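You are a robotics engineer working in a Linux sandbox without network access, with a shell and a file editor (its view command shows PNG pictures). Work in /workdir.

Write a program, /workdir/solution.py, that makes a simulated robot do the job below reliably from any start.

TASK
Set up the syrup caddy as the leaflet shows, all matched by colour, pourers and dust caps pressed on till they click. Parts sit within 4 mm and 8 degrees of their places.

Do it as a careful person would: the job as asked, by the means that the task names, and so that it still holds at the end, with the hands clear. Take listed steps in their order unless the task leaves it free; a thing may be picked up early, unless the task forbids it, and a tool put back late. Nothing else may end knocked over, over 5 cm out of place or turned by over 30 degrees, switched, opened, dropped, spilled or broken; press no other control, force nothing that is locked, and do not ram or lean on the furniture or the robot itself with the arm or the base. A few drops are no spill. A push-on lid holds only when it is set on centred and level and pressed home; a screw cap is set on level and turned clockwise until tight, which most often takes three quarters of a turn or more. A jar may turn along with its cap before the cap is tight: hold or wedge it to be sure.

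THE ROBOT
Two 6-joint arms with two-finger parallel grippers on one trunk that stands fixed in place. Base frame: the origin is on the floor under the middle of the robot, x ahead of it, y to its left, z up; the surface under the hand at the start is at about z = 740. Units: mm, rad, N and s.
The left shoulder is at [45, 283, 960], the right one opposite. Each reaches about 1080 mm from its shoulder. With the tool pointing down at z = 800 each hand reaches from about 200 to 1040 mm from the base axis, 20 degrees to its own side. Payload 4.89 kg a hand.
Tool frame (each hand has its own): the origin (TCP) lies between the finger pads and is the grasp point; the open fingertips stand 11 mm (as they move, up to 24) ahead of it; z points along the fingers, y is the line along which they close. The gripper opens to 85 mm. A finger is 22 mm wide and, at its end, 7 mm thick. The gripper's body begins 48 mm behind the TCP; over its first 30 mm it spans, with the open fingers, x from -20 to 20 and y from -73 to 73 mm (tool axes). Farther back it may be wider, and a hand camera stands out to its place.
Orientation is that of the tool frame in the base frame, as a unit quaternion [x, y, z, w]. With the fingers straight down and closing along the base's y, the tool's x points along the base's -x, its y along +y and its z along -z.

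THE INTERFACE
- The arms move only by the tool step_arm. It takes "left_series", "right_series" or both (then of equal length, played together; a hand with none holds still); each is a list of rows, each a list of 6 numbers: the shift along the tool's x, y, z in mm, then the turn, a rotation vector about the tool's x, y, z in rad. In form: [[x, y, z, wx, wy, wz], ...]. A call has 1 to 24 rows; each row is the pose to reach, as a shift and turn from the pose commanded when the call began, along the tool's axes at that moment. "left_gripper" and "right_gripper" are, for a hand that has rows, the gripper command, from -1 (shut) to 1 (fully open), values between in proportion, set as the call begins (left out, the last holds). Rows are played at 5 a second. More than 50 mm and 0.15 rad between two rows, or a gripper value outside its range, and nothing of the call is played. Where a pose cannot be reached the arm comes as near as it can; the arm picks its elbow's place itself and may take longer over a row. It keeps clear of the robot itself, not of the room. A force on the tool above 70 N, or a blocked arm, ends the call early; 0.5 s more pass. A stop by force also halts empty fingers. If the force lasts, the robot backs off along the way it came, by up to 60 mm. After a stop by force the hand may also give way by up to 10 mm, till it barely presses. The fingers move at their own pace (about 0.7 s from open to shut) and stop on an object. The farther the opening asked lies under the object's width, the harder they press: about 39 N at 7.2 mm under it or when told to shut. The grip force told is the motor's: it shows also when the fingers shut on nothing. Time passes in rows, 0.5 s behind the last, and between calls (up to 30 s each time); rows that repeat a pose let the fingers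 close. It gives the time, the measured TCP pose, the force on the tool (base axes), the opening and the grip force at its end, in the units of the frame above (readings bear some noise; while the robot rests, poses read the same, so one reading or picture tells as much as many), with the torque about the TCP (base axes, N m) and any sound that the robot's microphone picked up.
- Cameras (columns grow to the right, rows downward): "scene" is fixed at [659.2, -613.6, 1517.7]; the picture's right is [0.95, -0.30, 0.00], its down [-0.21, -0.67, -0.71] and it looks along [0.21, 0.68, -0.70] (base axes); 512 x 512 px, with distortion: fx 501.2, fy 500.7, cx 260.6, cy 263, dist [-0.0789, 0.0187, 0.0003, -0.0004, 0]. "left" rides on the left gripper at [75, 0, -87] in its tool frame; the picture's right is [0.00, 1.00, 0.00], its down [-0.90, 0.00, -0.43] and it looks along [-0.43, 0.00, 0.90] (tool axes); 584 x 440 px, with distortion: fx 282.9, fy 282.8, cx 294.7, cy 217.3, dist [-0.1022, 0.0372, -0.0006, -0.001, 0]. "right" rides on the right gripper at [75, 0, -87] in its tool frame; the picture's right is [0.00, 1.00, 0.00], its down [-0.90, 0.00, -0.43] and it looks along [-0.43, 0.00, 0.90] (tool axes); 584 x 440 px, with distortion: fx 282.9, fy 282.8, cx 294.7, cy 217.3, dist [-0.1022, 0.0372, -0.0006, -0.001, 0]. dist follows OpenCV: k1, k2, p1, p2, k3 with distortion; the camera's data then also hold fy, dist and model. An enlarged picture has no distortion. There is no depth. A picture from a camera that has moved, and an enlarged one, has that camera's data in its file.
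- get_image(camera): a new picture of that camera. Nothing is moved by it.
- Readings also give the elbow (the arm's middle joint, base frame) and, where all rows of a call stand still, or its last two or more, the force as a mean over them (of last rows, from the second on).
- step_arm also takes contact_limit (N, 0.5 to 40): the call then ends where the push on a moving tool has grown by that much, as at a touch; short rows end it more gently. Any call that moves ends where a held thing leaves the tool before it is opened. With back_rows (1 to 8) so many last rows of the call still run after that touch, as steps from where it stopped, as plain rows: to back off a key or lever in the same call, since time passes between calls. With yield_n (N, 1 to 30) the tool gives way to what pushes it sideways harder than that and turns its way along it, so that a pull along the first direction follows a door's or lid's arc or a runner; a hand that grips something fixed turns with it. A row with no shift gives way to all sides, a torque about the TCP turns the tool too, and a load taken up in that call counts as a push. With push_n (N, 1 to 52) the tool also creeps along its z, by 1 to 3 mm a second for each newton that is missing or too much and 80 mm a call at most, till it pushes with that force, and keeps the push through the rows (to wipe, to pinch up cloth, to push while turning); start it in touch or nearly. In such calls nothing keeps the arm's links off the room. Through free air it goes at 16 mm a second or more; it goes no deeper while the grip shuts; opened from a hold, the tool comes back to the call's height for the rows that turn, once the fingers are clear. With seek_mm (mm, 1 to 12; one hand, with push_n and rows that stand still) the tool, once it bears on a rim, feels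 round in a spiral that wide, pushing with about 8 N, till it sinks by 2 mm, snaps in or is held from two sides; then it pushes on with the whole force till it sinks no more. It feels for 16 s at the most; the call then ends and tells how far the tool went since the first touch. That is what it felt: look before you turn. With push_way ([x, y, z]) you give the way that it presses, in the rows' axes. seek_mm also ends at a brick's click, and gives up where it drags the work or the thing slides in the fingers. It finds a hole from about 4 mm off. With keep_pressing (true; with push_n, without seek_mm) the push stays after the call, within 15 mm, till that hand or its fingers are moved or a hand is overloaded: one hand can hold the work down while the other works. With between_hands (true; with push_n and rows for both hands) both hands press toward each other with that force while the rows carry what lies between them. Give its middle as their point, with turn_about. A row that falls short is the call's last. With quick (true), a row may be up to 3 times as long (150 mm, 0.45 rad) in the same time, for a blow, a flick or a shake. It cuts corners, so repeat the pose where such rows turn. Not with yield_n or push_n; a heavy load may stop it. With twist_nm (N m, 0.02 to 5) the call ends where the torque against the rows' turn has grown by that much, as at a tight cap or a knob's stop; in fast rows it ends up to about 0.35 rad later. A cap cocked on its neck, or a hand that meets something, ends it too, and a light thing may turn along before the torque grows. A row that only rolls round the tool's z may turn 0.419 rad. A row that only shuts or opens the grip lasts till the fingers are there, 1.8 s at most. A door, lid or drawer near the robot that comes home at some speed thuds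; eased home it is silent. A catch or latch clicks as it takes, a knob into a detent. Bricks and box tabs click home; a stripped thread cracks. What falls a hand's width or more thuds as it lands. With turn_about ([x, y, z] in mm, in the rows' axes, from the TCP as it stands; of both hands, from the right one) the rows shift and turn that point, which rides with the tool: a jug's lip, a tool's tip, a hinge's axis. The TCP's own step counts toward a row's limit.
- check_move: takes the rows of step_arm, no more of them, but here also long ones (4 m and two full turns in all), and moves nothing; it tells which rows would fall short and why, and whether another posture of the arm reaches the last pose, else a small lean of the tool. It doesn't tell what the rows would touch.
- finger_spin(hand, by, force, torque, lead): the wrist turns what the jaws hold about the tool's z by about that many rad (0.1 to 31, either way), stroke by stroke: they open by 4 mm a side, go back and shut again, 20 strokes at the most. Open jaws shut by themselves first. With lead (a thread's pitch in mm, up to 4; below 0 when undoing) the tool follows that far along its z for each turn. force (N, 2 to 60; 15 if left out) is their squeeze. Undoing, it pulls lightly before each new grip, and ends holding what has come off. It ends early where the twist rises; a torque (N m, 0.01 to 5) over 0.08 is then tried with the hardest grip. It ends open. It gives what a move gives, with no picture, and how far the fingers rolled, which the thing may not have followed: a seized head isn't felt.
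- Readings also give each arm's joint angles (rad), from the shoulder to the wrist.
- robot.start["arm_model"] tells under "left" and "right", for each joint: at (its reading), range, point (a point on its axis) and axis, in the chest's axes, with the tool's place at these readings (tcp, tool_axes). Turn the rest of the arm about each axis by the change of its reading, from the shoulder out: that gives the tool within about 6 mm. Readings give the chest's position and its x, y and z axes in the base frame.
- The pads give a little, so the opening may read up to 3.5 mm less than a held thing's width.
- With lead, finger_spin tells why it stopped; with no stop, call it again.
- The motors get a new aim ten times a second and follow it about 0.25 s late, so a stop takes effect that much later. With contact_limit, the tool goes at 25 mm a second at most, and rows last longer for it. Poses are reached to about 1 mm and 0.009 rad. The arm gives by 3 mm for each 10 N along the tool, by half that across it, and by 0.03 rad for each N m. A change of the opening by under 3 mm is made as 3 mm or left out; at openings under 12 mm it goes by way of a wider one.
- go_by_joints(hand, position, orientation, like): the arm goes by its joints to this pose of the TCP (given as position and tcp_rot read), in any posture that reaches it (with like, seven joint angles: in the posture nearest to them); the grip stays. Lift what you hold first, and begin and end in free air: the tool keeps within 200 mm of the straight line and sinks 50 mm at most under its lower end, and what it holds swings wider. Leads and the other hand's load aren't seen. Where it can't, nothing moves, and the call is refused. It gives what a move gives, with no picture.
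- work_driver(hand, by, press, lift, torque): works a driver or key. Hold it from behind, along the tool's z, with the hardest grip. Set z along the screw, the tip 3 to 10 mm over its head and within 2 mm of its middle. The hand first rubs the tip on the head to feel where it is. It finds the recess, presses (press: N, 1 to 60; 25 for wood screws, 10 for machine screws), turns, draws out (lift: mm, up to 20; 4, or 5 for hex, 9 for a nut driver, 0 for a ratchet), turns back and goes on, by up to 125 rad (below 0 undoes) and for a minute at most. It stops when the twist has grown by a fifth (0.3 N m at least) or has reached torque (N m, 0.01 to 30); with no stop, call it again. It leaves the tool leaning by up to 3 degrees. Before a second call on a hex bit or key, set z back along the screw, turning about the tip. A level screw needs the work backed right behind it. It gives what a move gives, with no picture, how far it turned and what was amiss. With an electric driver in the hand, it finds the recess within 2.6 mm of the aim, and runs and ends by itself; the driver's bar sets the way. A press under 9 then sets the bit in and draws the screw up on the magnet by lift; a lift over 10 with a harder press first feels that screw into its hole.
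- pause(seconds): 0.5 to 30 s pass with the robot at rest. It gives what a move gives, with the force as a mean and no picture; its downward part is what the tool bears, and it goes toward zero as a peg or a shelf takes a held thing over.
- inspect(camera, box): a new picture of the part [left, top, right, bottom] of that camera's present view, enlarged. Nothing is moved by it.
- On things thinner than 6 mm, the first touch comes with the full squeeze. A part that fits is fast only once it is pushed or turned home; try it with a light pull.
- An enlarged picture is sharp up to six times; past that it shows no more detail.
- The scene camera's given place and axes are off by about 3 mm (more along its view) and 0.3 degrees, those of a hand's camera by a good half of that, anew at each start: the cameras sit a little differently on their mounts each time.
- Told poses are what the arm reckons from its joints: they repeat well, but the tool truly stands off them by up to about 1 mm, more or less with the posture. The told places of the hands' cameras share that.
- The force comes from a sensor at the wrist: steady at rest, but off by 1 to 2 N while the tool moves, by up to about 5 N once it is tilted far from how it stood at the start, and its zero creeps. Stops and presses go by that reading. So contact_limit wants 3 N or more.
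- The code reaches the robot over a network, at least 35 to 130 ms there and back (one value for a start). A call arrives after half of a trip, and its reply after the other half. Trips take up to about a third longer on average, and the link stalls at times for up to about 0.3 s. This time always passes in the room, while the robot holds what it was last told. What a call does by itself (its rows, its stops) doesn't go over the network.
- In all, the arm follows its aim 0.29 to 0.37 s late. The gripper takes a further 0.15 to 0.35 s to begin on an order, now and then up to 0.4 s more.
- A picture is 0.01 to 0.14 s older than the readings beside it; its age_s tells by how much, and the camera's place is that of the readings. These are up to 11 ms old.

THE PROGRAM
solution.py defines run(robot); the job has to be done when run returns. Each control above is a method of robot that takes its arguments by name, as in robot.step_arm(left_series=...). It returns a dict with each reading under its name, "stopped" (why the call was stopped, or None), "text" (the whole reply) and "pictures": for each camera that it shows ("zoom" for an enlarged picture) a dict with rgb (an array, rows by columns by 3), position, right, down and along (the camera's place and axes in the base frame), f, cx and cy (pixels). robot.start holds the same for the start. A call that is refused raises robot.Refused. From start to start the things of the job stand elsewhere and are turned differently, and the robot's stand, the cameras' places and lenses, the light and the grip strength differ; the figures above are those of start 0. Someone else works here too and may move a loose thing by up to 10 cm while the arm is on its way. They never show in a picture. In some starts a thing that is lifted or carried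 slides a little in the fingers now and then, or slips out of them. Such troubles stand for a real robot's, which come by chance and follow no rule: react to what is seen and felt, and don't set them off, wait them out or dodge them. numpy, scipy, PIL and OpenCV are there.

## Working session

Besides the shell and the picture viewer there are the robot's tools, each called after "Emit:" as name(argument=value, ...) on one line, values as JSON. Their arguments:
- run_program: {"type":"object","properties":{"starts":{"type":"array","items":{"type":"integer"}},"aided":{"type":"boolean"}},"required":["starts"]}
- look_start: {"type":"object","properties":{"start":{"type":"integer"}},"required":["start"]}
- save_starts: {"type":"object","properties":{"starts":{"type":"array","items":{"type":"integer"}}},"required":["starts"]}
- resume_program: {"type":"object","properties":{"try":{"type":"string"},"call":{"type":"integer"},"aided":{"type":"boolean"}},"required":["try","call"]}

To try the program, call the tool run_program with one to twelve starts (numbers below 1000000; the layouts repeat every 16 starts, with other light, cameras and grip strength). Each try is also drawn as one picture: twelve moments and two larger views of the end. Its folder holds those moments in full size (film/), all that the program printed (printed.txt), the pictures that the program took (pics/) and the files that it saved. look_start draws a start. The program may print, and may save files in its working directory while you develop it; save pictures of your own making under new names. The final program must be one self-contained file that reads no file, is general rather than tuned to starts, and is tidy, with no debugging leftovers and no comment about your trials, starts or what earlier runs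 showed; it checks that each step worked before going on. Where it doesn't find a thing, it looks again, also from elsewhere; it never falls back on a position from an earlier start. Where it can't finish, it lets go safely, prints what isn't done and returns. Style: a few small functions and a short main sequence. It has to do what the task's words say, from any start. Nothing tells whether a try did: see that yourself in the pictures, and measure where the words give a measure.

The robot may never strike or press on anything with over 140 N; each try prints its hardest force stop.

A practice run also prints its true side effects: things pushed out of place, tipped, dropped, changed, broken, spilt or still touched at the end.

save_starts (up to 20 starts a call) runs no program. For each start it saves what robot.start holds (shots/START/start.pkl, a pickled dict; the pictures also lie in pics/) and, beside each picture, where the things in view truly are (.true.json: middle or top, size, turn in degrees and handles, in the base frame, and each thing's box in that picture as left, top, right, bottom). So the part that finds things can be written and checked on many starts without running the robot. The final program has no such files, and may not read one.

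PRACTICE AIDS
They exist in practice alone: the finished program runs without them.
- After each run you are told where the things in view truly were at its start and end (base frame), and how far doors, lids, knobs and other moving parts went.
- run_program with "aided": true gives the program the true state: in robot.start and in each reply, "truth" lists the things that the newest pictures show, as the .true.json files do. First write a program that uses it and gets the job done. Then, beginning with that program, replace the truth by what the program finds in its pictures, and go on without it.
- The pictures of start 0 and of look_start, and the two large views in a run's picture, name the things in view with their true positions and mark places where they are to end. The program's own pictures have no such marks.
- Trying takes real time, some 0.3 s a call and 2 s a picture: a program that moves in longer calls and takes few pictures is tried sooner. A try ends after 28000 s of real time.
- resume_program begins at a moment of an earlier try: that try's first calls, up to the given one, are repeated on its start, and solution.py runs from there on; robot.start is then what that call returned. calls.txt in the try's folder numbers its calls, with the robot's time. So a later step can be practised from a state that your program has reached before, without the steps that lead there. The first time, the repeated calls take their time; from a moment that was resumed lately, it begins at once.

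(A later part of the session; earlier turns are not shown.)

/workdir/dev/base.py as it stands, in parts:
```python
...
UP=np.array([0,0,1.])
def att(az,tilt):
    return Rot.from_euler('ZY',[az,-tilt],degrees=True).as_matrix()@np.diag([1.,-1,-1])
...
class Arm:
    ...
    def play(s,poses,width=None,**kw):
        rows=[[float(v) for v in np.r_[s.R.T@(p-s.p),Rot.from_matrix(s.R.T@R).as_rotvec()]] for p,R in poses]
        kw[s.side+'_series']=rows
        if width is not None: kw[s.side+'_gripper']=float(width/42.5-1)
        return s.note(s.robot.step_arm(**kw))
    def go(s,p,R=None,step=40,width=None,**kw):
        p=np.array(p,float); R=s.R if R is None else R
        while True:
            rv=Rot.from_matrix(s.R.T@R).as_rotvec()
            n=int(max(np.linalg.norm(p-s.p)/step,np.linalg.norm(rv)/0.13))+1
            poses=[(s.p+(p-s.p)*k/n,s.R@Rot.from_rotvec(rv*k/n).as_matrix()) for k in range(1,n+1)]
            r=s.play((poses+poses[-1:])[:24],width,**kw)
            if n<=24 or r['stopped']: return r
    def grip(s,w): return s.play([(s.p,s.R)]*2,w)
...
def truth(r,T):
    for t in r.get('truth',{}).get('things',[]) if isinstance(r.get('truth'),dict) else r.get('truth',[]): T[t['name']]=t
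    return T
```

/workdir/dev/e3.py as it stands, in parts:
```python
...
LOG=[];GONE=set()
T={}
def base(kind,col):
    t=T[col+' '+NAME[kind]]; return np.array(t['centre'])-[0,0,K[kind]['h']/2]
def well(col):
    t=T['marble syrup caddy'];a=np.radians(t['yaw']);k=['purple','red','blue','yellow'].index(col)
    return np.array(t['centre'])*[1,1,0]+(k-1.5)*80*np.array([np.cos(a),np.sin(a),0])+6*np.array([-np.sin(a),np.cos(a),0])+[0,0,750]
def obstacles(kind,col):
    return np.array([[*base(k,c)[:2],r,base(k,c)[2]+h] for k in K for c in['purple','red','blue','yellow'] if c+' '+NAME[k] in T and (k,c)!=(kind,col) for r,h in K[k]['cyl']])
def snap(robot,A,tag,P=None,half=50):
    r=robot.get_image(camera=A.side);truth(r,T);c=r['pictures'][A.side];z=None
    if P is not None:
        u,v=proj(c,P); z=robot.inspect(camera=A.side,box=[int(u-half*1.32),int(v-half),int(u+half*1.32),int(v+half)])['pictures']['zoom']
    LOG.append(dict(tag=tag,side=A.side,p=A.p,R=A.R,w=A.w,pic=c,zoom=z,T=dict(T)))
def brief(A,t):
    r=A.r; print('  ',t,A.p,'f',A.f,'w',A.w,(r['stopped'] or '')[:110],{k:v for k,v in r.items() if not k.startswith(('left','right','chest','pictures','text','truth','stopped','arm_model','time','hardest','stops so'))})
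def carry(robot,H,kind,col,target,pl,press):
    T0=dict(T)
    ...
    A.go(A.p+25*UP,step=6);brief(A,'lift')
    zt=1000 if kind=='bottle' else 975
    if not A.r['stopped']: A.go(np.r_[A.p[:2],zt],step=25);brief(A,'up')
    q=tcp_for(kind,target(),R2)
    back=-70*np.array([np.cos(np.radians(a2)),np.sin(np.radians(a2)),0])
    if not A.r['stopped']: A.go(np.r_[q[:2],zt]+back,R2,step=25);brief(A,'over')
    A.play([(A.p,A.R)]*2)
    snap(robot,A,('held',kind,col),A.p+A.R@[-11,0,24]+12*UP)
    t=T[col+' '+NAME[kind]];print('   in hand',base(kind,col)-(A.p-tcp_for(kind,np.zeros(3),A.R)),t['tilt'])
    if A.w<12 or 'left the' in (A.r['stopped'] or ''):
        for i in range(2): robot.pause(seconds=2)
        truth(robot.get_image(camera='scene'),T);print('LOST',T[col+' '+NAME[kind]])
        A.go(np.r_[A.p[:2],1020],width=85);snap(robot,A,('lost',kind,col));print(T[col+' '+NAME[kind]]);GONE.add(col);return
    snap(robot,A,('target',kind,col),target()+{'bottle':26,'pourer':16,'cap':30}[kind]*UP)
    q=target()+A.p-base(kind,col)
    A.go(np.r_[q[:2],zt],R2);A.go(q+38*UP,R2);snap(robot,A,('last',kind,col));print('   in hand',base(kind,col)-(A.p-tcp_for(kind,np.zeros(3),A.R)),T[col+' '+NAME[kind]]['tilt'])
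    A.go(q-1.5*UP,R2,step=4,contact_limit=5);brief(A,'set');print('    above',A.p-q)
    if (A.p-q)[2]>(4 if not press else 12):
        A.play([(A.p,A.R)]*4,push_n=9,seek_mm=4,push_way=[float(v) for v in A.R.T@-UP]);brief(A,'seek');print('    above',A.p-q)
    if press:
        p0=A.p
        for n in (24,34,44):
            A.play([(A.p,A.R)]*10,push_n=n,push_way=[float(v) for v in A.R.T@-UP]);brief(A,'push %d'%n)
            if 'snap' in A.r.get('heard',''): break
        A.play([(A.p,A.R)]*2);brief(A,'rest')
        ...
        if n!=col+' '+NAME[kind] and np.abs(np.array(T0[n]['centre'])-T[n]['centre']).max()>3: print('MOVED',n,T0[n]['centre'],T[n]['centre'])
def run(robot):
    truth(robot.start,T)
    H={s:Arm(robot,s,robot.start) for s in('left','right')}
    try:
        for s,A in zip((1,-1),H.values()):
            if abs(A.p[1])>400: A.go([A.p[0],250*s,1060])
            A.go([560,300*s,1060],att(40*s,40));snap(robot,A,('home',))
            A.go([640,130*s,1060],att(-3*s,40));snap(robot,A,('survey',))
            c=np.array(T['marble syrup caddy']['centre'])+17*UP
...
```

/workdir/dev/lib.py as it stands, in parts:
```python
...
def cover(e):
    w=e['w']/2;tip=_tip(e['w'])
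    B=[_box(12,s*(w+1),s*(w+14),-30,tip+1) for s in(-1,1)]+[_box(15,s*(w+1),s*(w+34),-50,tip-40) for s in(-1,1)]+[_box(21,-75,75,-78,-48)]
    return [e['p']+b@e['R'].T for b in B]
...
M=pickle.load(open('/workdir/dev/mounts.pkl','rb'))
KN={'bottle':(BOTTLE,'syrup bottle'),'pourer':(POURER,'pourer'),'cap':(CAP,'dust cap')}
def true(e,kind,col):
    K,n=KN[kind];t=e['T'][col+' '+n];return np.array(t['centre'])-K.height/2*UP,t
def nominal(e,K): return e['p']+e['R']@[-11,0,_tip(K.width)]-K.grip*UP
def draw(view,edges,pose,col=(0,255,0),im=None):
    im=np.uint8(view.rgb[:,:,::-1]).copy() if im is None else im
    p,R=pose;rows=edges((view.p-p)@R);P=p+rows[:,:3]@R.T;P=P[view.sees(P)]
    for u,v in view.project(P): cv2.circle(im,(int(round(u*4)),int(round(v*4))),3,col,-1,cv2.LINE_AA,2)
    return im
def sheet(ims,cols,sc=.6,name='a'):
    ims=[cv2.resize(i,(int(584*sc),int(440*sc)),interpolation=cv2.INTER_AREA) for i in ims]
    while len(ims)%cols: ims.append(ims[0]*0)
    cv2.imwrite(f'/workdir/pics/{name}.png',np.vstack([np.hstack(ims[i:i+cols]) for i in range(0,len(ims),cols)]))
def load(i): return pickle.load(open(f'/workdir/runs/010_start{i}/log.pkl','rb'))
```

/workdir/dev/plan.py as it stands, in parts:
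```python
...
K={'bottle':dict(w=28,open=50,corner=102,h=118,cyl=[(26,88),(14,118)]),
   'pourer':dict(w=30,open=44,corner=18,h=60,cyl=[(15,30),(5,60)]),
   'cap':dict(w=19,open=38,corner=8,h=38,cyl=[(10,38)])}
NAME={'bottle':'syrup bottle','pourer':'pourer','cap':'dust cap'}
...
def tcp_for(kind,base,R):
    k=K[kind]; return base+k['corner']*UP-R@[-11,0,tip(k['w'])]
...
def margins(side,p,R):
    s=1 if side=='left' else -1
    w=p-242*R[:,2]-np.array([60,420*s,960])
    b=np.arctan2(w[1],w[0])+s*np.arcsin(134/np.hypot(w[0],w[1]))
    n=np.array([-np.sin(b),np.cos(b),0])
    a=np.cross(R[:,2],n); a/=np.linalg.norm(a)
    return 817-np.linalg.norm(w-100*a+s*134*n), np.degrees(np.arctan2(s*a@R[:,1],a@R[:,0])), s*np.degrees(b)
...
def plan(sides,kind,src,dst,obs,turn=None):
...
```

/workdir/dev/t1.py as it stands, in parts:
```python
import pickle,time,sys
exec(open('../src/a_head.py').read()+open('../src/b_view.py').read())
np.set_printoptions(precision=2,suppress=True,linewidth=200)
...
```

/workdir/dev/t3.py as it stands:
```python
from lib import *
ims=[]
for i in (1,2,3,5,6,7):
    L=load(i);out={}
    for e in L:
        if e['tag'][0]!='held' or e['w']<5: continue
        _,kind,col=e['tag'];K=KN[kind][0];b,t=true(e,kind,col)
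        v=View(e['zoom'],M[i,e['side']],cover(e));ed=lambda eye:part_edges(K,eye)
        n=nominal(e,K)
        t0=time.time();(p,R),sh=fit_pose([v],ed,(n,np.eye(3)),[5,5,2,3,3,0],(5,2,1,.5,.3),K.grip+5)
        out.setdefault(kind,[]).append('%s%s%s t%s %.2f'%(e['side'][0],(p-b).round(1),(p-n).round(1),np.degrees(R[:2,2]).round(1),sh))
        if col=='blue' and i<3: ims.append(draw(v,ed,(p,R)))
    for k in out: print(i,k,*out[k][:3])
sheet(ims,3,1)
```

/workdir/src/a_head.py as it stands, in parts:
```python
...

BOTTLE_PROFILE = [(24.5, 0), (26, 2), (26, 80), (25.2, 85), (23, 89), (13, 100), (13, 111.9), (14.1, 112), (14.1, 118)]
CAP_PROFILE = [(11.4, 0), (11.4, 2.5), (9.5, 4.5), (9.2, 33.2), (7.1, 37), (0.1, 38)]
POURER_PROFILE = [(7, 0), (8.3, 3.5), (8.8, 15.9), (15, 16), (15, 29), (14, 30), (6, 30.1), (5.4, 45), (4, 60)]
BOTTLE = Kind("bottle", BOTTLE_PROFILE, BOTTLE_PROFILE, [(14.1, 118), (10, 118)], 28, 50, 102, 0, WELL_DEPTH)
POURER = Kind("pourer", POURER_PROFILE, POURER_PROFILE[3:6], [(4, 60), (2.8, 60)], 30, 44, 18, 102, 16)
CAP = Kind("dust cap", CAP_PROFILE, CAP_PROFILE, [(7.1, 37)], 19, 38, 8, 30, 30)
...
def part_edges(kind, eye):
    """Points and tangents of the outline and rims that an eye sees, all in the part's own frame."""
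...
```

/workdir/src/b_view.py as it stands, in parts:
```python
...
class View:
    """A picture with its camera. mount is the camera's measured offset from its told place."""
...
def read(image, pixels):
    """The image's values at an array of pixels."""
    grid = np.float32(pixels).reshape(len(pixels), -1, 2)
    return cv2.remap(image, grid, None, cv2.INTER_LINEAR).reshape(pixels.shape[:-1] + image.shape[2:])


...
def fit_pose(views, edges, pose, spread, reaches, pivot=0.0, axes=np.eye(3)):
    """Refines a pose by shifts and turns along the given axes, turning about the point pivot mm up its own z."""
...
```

```bash
cd /workdir; python - <<'EOF'
import re
s=open('src/a_head.py').read()
s=s.replace('(14.1, 112), (14.1, 118)]','(14.2, 112), (14.2, 118)]').replace('[(14.1, 118), (10, 118)]','[(14.2, 118), (10.15, 118)]')
s=s.replace('(6, 30.1), (5.4, 45), (4, 60)]','(6.1, 30.1), (5.4, 45), (3.45, 60)]').replace('[(4, 60), (2.8, 60)]','[(3.45, 60), (2.55, 60)]').replace('(7.1, 37)','(7.05, 37)')
open('src/a_head.py','w').write(s)
EOF
for i in 5 7; do grep -B7 -A1 "^LOST" runs/010_start$i/printed.txt | cut -c1-330; done; tail -3 runs/010_start5/printed.txt | cut -c1-400; cd dev; python t3.py | cut -c1-200 | head -9
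```

```text
turn -7.0
bottle yellow ('left', 46) [ 0.82 36.   30.    0.99  0.94]
   down [859.3 463.3 866.2] f [3.4 0.5 3.2] w 49.9  {}
   grip [859.2 463.2 866.1] f [3.6 0.3 3.4] w 27.1  {}
   lift [859.7 463.9 891.3] f [ 3.4 -0.2  1.1] w 27.1  {}
   up [859.3 463.6 999.7] f [3.5 0.4 2. ] w 0.0 stopped in row 6 (left hand): the held thing left the tool; the commanded pose is now the measured one {}
   in hand [  -3.11  101.89 -167.09] 91
LOST {'name': 'yellow syrup bottle', 'centre': [863.0, 571.0, 765.0], 'size': [52.0, 52.0, 118.0], 'yaw': 18.0, 'tilt': 92, 'foot_top_z': [729.0, 800.0]}
{'name': 'yellow syrup bottle', 'centre': [863.0, 571.0, 765.0], 'size': [52.0, 52.0, 118.0], 'yaw': 18.0, 'tilt': 92, 'foot_top_z': [729.0, 800.0]}
    -> [0.39 0.87 0.  ] -87.0 0
turn 24.0
bottle red ('left', 40) [ 0.85 21.   45.    0.99  0.93]
   down [849.2 342.4 867.4] f [-0.9 -1.1  2. ] w 50.1  {}
   grip [849.2 342.4 867.5] f [-0.7 -1.1  1.9] w 27.7  {}
   lift [850.2 342.3 893.1] f [-0.1 -1.1  0.9] w 0.0 stopped in row 6 (left hand): the held thing left the tool; the commanded pose is now the measured one {}
   in hand [  0.35   0.17 -25.57] 0
LOST {'name': 'red syrup bottle', 'centre': [857.0, 345.0, 799.0], 'size': [52.0, 52.0, 118.0], 'yaw': -115.0, 'tilt': 0, 'foot_top_z': [740.0, 858.0]}
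{'name': 'red syrup bottle', 'centre': [857.0, 345.0, 799.0], 'size': [52.0, 52.0, 118.0], 'yaw': -115.0, 'tilt': 0, 'foot_top_z': [740.0, 858.0]}
--
cap yellow ('left', 40) [ 0.85 -6.    3.    1.    0.76]
   down [ 852.4 -161.2  774.2] f [-1.3 -0.5  0.8] w 38.4  {}
   grip [ 852.3 -161.2  774.2] f [-1.2 -0.7  1.4] w 17.9  {}
   lift [ 852.1 -161.   799.2] f [-0.6 -1.   0.1] w 17.9  {}
   up [ 851.9 -161.   975. ] f [-1.1 -0.4  0.9] w 17.9  {}
   over [858.1 -48.9 975.2] f [-0.9 -1.5  0.9] w 0.0 stopped in row 6 (left hand): the held thing left the tool; the commanded pose is now the measured one {'heard': 'thud'}
   in hand [  73.51  -43.2  -945.38] 97
LOST {'name': 'yellow dust cap', 'centre': [946.0, -94.0, 10.0], 'size': [23.0, 23.0, 38.0], 'yaw': 39.0, 'tilt': 93, 'foot_top_z': [-6.0, 26.0]}
{'name': 'yellow dust cap', 'centre': [946.0, -94.0, 10.0], 'size': [23.0, 23.0, 38.0], 'yaw': 39.0, 'tilt': 93, 'foot_top_z': [-6.0, 26.0]}
   push 34 [907.4  95.2 915.9] f [ 0.8  1.4 33.6] w 18.0  {'heard': 'snap'}
   rest [907.5  95.2 915.9] f [ 1.1  1.4 33.5] w 18.0  {}
    -> [0. 0. 0.] -95.0 0
1 bottle l[ 0.1 -0.7 -0.4][-0.  -0.3 -0.2] t[0.4 0.1] 0.96 l[ 2.8  2.1 -0.5][3.  2.3 0.6] t[-1.3 -0.8] 0.77 l[ 0.2 -0.5 -0.1][ 0.1 -1.1  0.1] t[0.1 0.4] 0.94
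1 pourer l[ 0.2  0.3 -0.8][ 1.  -0.2 -0.3] t[-0.5 -0.1] 0.71 r[-0.3 -0.5  0.6][-0.9 -0.9  0.6] t[ 0.2 -0.4] 0.71 r[-0.5 -1.7  0.3][ 0.3 -1.1  0.3] t[0.2 0.2] 0.73
1 cap r[ 0.2 -0.9  0.3][-0.6 -1.5 -0.4] t[ 0.5 -0.1] 0.90 l[ 0.2  0.1 -0.2][ 0.6 -0.1 -0.7] t[-0.2 -0.1] 0.97 r[-0.4 -1.   0.2][ 0.  -1.6  0.1] t[0.1 0.1] 0.90
2 bottle l[-0.1  0.5 -0.3][-0.3  0.8 -0.2] t[ 0.2 -0.2] 0.95 l[-0.5  0.4 -0.5][0.1 0.1 0.2] t[-0.   0.3] 0.97 l[-0.4  0.3 -0.3][-0.2  1.1 -0.1] t[ 0.4 -0.4] 0.96
2 pourer l[ 0.   0.3 -0.6][-0.4  0.2 -0.4] t[0.2 0.2] 0.74 r[ 0.  -1.5 -1.2][ 0.1 -1.  -0.7] t[-0.2 -0.2] 0.73 r[ 0.5 -1.1 -0.6][ 0.6 -1.  -0.2] t[ 0.  -0.3] 0.78
2 cap l[-0.6  0.5 -0.1][-0.3  0.2 -0.3] t[ 0.2 -0.1] 0.86 l[-0.3  1.   0.1][ 0.2  0.4 -0.2] t[ 0.4 -0.1] 0.88 r[ 0.1 -1.1 -0.4][-0.8 -1.2 -0.8] t[-0.2  0.2] 0.85
3 bottle l[-0.5 -0.4  0.2][-0.9 -0.7  0.4] t[0.4 0.6] 0.95 l[-0.2 -0.4  0.3][-0.1 -0.   0.6] t[0.2 0.1] 0.96 l[-1.2  0.5  0.4][-0.5  1.2  0.5] t[ 0.4 -0.5] 0.95
3 pourer r[ 0.5 -0.9 -0.5][ 1.2  0.  -0.1] t[0.1 0. ] 0.72 r[ 1.  -1.   0.3][ 1.1 -0.3  0.1] t[0.1 0.4] 0.73 r[ 0.5 -0.3 -0.5][ 1.4  0.1 -0.2] t[-0.1 -0.3] 0.73
3 cap l[-0.2  0.6 -0.3][-0.7  0.3  0.1] t[0.6 0.1] 0.88 l[-0.7  0.4 -0.2][0.  0.3 0.5] t[0.1 0.2] 0.93 r[ 0.3 -0.4  0.3][1.3 0.2 0.4] t[ 0.5 -0.1] 0.95
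```

View /workdir/runs/010_start5/film.png

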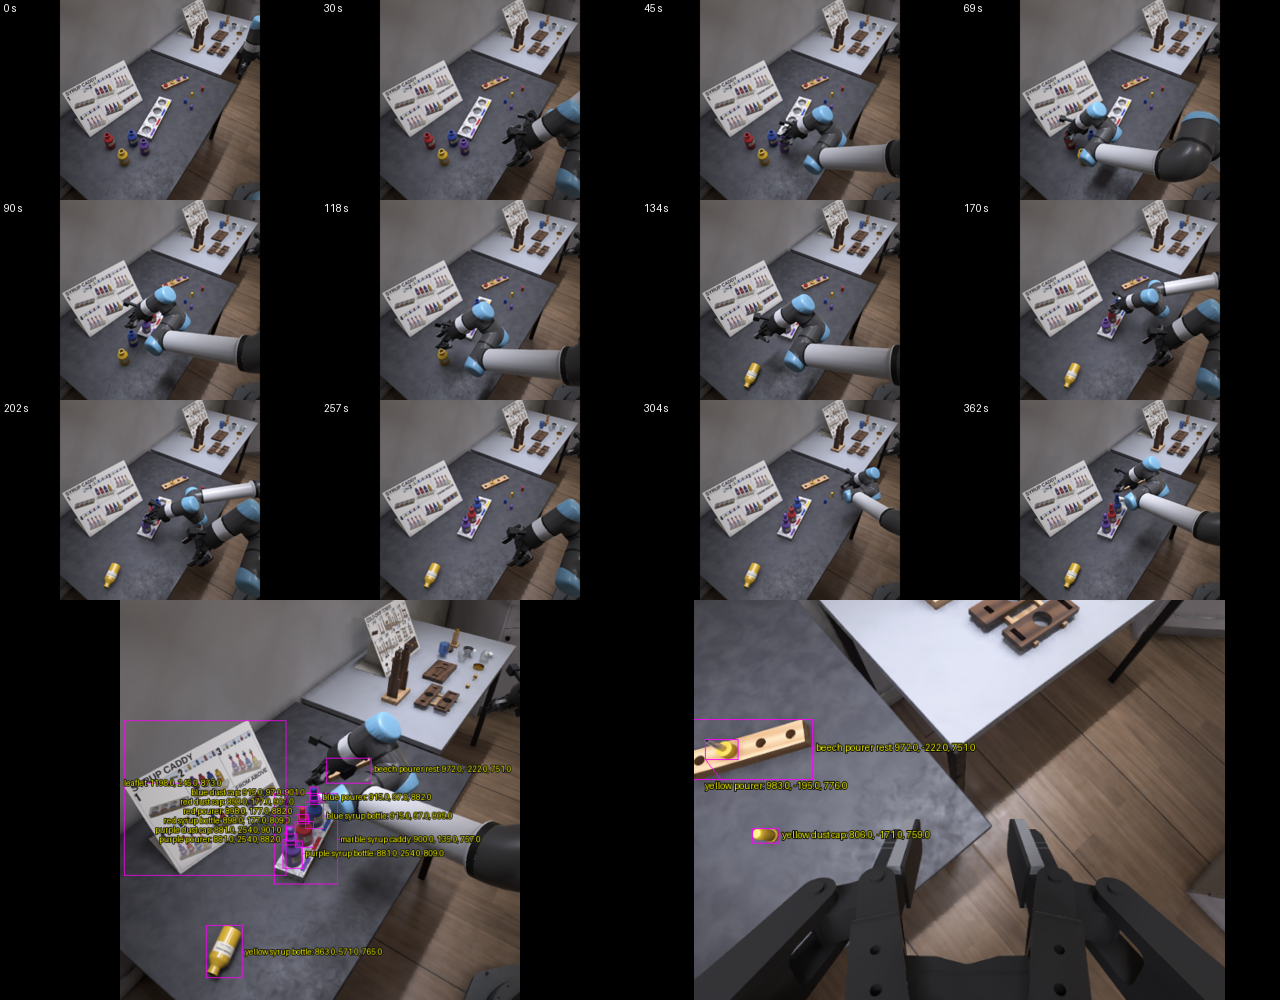

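```bash
cd /workdir/dev; cat > t3.py <<'EOF'
from lib import *
ims=[]
for i in (1,2,3,5,6,7):
    L=load(i);out={}
    for e in L:
        if e['tag'][0]!='held' or e['w']<5: continue
        _,kind,col=e['tag'];K=KN[kind][0];b,t=true(e,kind,col)
        v=View(e['zoom'],M[i,e['side']],cover(e));ed=lambda eye:part_edges(K,eye)
        n=nominal(e,K)
        t0=time.time();(p,R),sh=fit_pose([v],ed,(n,np.eye(3)),[5,5,2,3,3,0],(5,2,1,.5,.3),K.grip+5)
        ti=np.degrees(R[:2,2]);out.setdefault(kind,[]).append('%s %.2f'%(ti.round(1),sh))
        if np.linalg.norm(ti)>.8 : ims.append(draw(v,ed,(p,R)));print(i,kind,col,ti,sh)
    for k in out: print(i,k,*out[k])
sheet(ims[:6],3,1)
EOF
python t3.py
```

```text
1 bottle red [-1.34 -0.81] 0.7666666666666667
1 bottle [0.4 0.1] 0.96 [-1.3 -0.8] 0.77 [0.1 0.4] 0.94 [-0.5 -0.5] 0.87
1 pourer [-0.5 -0.1] 0.71 [ 0.2 -0.4] 0.71 [0.2 0.2] 0.73 [-0.4  0.5] 0.71
1 cap [ 0.5 -0.1] 0.90 [-0.2 -0.1] 0.97 [0.1 0.1] 0.90 [0.3 0.1] 0.86
2 bottle [ 0.2 -0.2] 0.95 [-0.   0.3] 0.97 [ 0.4 -0.4] 0.96 [ 0.1 -0.4] 0.96
2 pourer [0.2 0.2] 0.74 [-0.2 -0.2] 0.73 [ 0.  -0.3] 0.78 [-0.1 -0.4] 0.78 [ 0.1 -0.4] 0.70
2 cap [ 0.2 -0.1] 0.86 [ 0.4 -0.1] 0.88 [-0.2  0.2] 0.85 [ 0.2 -0.1] 0.91
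3 bottle [0.4 0.6] 0.95 [0.2 0.1] 0.96 [ 0.4 -0.5] 0.95 [ 0.1 -0.1] 0.96
3 pourer [0.1 0. ] 0.72 [0.1 0.4] 0.73 [-0.1 -0.3] 0.73 [0.2 0.4] 0.75 [0.5 0.5] 0.71
3 cap [0.6 0.1] 0.88 [0.1 0.2] 0.93 [ 0.5 -0.1] 0.95 [ 0.2 -0.3] 0.93
5 bottle [0.1 0.4] 0.95 [ 0.2 -0.2] 0.93 [0.4 0.3] 0.93
5 pourer [-0.  -0.1] 0.82 [ 0. -0.] 0.83 [0.  0.5] 0.70
5 cap [-0.5 -0.1] 0.87 [ 0.5 -0.4] 0.88 [ 0.5 -0. ] 0.91
6 bottle red [-0.6   0.63] 0.8512396694214877
6 pourer purple [-0.08  0.81] 0.7945945945945946
6 bottle [ 0.2 -0.3] 0.94 [-0.6  0.6] 0.85 [-0.  -0.1] 0.93 [-0.4  0.1] 0.81
6 pourer [-0.  -0.1] 0.71 [-0.1 -0.3] 0.71 [-0.1  0.8] 0.79 [ 0.6 -0.4] 0.72
6 cap [-0.4  0.5] 0.85 [0.5 0.1] 0.94 [0.  0.3] 0.92 [-0.2  0.3] 0.94
7 bottle [-0.   0.1] 0.93 [0.2 0.3] 0.84 [-0.8  0. ] 0.86
7 pourer [0.1 0. ] 0.81 [-0.2 -0. ] 0.74 [-0.1  0. ] 0.73 [ 0.1 -0.1] 0.72
7 cap [0.  0.2] 0.79 [-0.3  0. ] 0.91
```

View /workdir/pics/a.png

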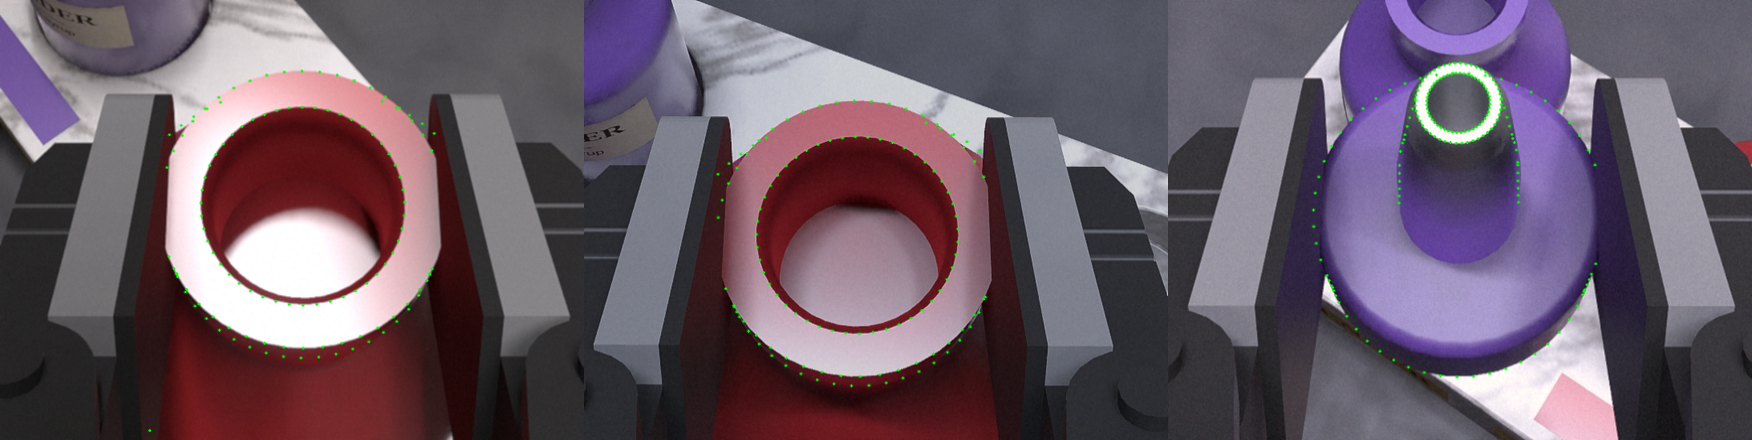

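```bash
cd /workdir/dev; python - <<'EOF'
s=open('e3.py').read()
s=s[:s.index('def run(robot)')]
s+='''
def viewpoint(c,az,tilt,dist,up=12):
    R=att(az,tilt);an=np.radians(25.5-up);return c-dist*R@[-np.sin(an),0,np.cos(an)]-R@[75,0,-87],R
def park(H):
    for s,A in zip((1,-1),H.values()):
        if np.linalg.norm(A.p-[560,400*s,1060])>20: A.go([560,400*s,1060],att(40*s,40))
def lookouts(robot,H,tag):
    park(H)
    for s,A in zip((1,-1),H.values()):
        A.go([650,150*s,1090],att(0*s,40),width=85);snap(robot,A,(tag,))
    r=robot.get_image(camera='scene');truth(r,T);LOG.append(dict(tag=(tag+'scene',),side='scene',pic=r['pictures']['scene'],zoom=None,T=dict(T)))
    park(H)
def label(robot,A,col,tag,offs):
    b=base('bottle',col)+56*UP
    for o in offs:
        p,R=viewpoint(b,T['marble syrup caddy']['yaw']+90+o,58,300,18)
        m=margins('left',p,R)
        if m[0]>10 and m[1]>7 and m[2]<12: A.go(p,R,width=85);snap(robot,A,(tag,'bottle',col),b,half=60)
def drop(robot,H,kind,col,h,spot):
    obs=obstacles(kind,col);b=base(kind,col);spot=b if spot is None else spot
    pl=plan(H,kind,b,spot,obs)
    if pl[0]<.2: print('skip',kind,col);return
    _,side,tilt,a1,a2=pl[:5];A=H[side];R1=att(a1,tilt);R2=att(a2,tilt)
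    O=H['left' if side=='right' else 'right'];s=1 if O.side=='left' else -1
    if np.linalg.norm(O.p-[560,400*s,1060])>20: O.go([560,400*s,1060],att(40*s,40))
    p=tcp_for(kind,b,R1);A.go(np.r_[p[:2],960],R1,width=K[kind]['open']);A.go(p+30*UP);A.go(p,contact_limit=5);A.grip(0)
    q=tcp_for(kind,spot,R2)+h*UP
    if spot is not b: A.go(A.p+90*UP);A.go(np.r_[q[:2],A.p[2]],R2)
    A.go(q,R2)
    d=np.array([0,6.,0]);A.play([(A.p+k*d,A.R) for k in range(1,6)],K[kind]['w']+8);hd=A.r.get('heard')
    robot.pause(seconds=3);A.go(np.r_[A.p[:2],1000]);snap(robot,A,('drop',kind,col));t=T[col+' '+NAME[kind]]
    print('DROP',kind,col,h,hd,np.array(t['centre'])-spot,t['tilt'],t['yaw'])
def run(robot):
    truth(robot.start,T)
    H={s:Arm(robot,s,robot.start) for s in('left','right')}
    C=['purple','red','blue','yellow']
    try:
        for s,A in zip((1,-1),H.values()):
            if abs(A.p[1])>400: A.go([A.p[0],250*s,1060])
            A.go([560,300*s,1060],att(40*s,40))
        lookouts(robot,H,'survey')
        for s,A in zip((1,-1),H.values()):
            c=np.array(T['marble syrup caddy']['centre'])+17*UP
            for az,tilt,dist in((5*s,30,310),(5*s,70,380),(50*s,45,330)):
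                if s<0: az+=8
                p,R=viewpoint(c,az,tilt,dist)
                if margins(A.side,p,R)[0]>10: A.go(p,R);snap(robot,A,('cal',))
            A.go([560,400*s,1060],att(40*s,40))
        A=H['left']
        for col in C: label(robot,A,col,'loose',[45])
        for col in C[1:]:
            turn=T['marble syrup caddy']['yaw']-T[col+' syrup bottle']['yaw']
            carry(robot,H,'bottle',col,lambda:well(col),plan(['left'],'bottle',base('bottle',col),well(col),obstacles('bottle',col),turn),False)
        for col in C[1:]: label(robot,A,col,'seated',[45,20])
        lookouts(robot,H,'mid')
        for h in (18,45,120):
            if T['purple syrup bottle']['tilt']<5: drop(robot,H,'bottle','purple',h,None)
        for col,h in zip(C,(12,25,60,160)): drop(robot,H,'cap',col,h,None)
        for col,h in zip(['red','yellow','purple','blue'],(15,35,60,140)):
            G=np.array([(x,y,740.) for x in range(720,861,20) for y in range(-250,101,20)])
            ob=np.vstack([obstacles('pourer',col),[[*well(c)[:2],60,0] for c in C]])
            spot=G[(np.minimum((np.linalg.norm(G[:,None,:2]-ob[:,:2],axis=2)-ob[:,2]).min(1),70)-0.03*np.abs(G[:,1]+100)).argmax()]
            drop(robot,H,'pourer',col,h,spot)
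        lookouts(robot,H,'mess')
        for kind,col in [('bottle','purple')]+[(k,c) for k in('cap','pourer') for c in C]:
            t=T[col+' '+NAME[kind]];c=np.array(t['centre']);print('END',kind,col,c,t['tilt'],t['yaw'])
            if t['tilt']<5 or c[2]<700: continue
            s=1 if c[1]>50 else -1;A=H['left' if s>0 else 'right']
            O=H['left' if s<0 else 'right']
            if np.linalg.norm(O.p-[560,-400*s,1060])>20: O.go([560,-400*s,1060],att(-40*s,40))
            for az in(10,25,40):
                p,R=viewpoint(c,az*s,30,310,5);m=margins(A.side,p,R)
                if m[0]>10 and m[1]>7 and m[2]<12: A.go(p,R,width=85);snap(robot,A,('lying',kind,col),c,half=70 if kind=='bottle' else 40);break
    finally: pickle.dump(LOG,open('log.pkl','wb'))
'''
s=s.replace("def brief(A,t):\n","def brief(A,t):\n    return\n").replace("print('   in hand'","(0,'").replace("print('    above'","(0,'")
s=s.replace("(0,',","(0,")
open('e5.py','w').write(s)
EOF
cat base.py plan.py e5.py > ../solution.py; python -m py_compile ../solution.py && grep -n "(0," e5.py | cut -c1-200
```

```text
41:    t=T[col+' '+NAME[kind]];(0,base(kind,col)-(A.p-tcp_for(kind,np.zeros(3),A.R)),t['tilt'])
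48:    A.go(np.r_[q[:2],zt],R2);A.go(q+38*UP,R2);snap(robot,A,('last',kind,col));(0,base(kind,col)-(A.p-tcp_for(kind,np.zeros(3),A.R)),T[col+' '+NAME[kind]]['tilt'])
49:    A.go(q-1.5*UP,R2,step=4,contact_limit=5);brief(A,'set');(0,A.p-q)
51:        A.play([(A.p,A.R)]*4,push_n=9,seek_mm=4,push_way=[float(v) for v in A.R.T@-UP]);brief(A,'seek');(0,A.p-q)
```

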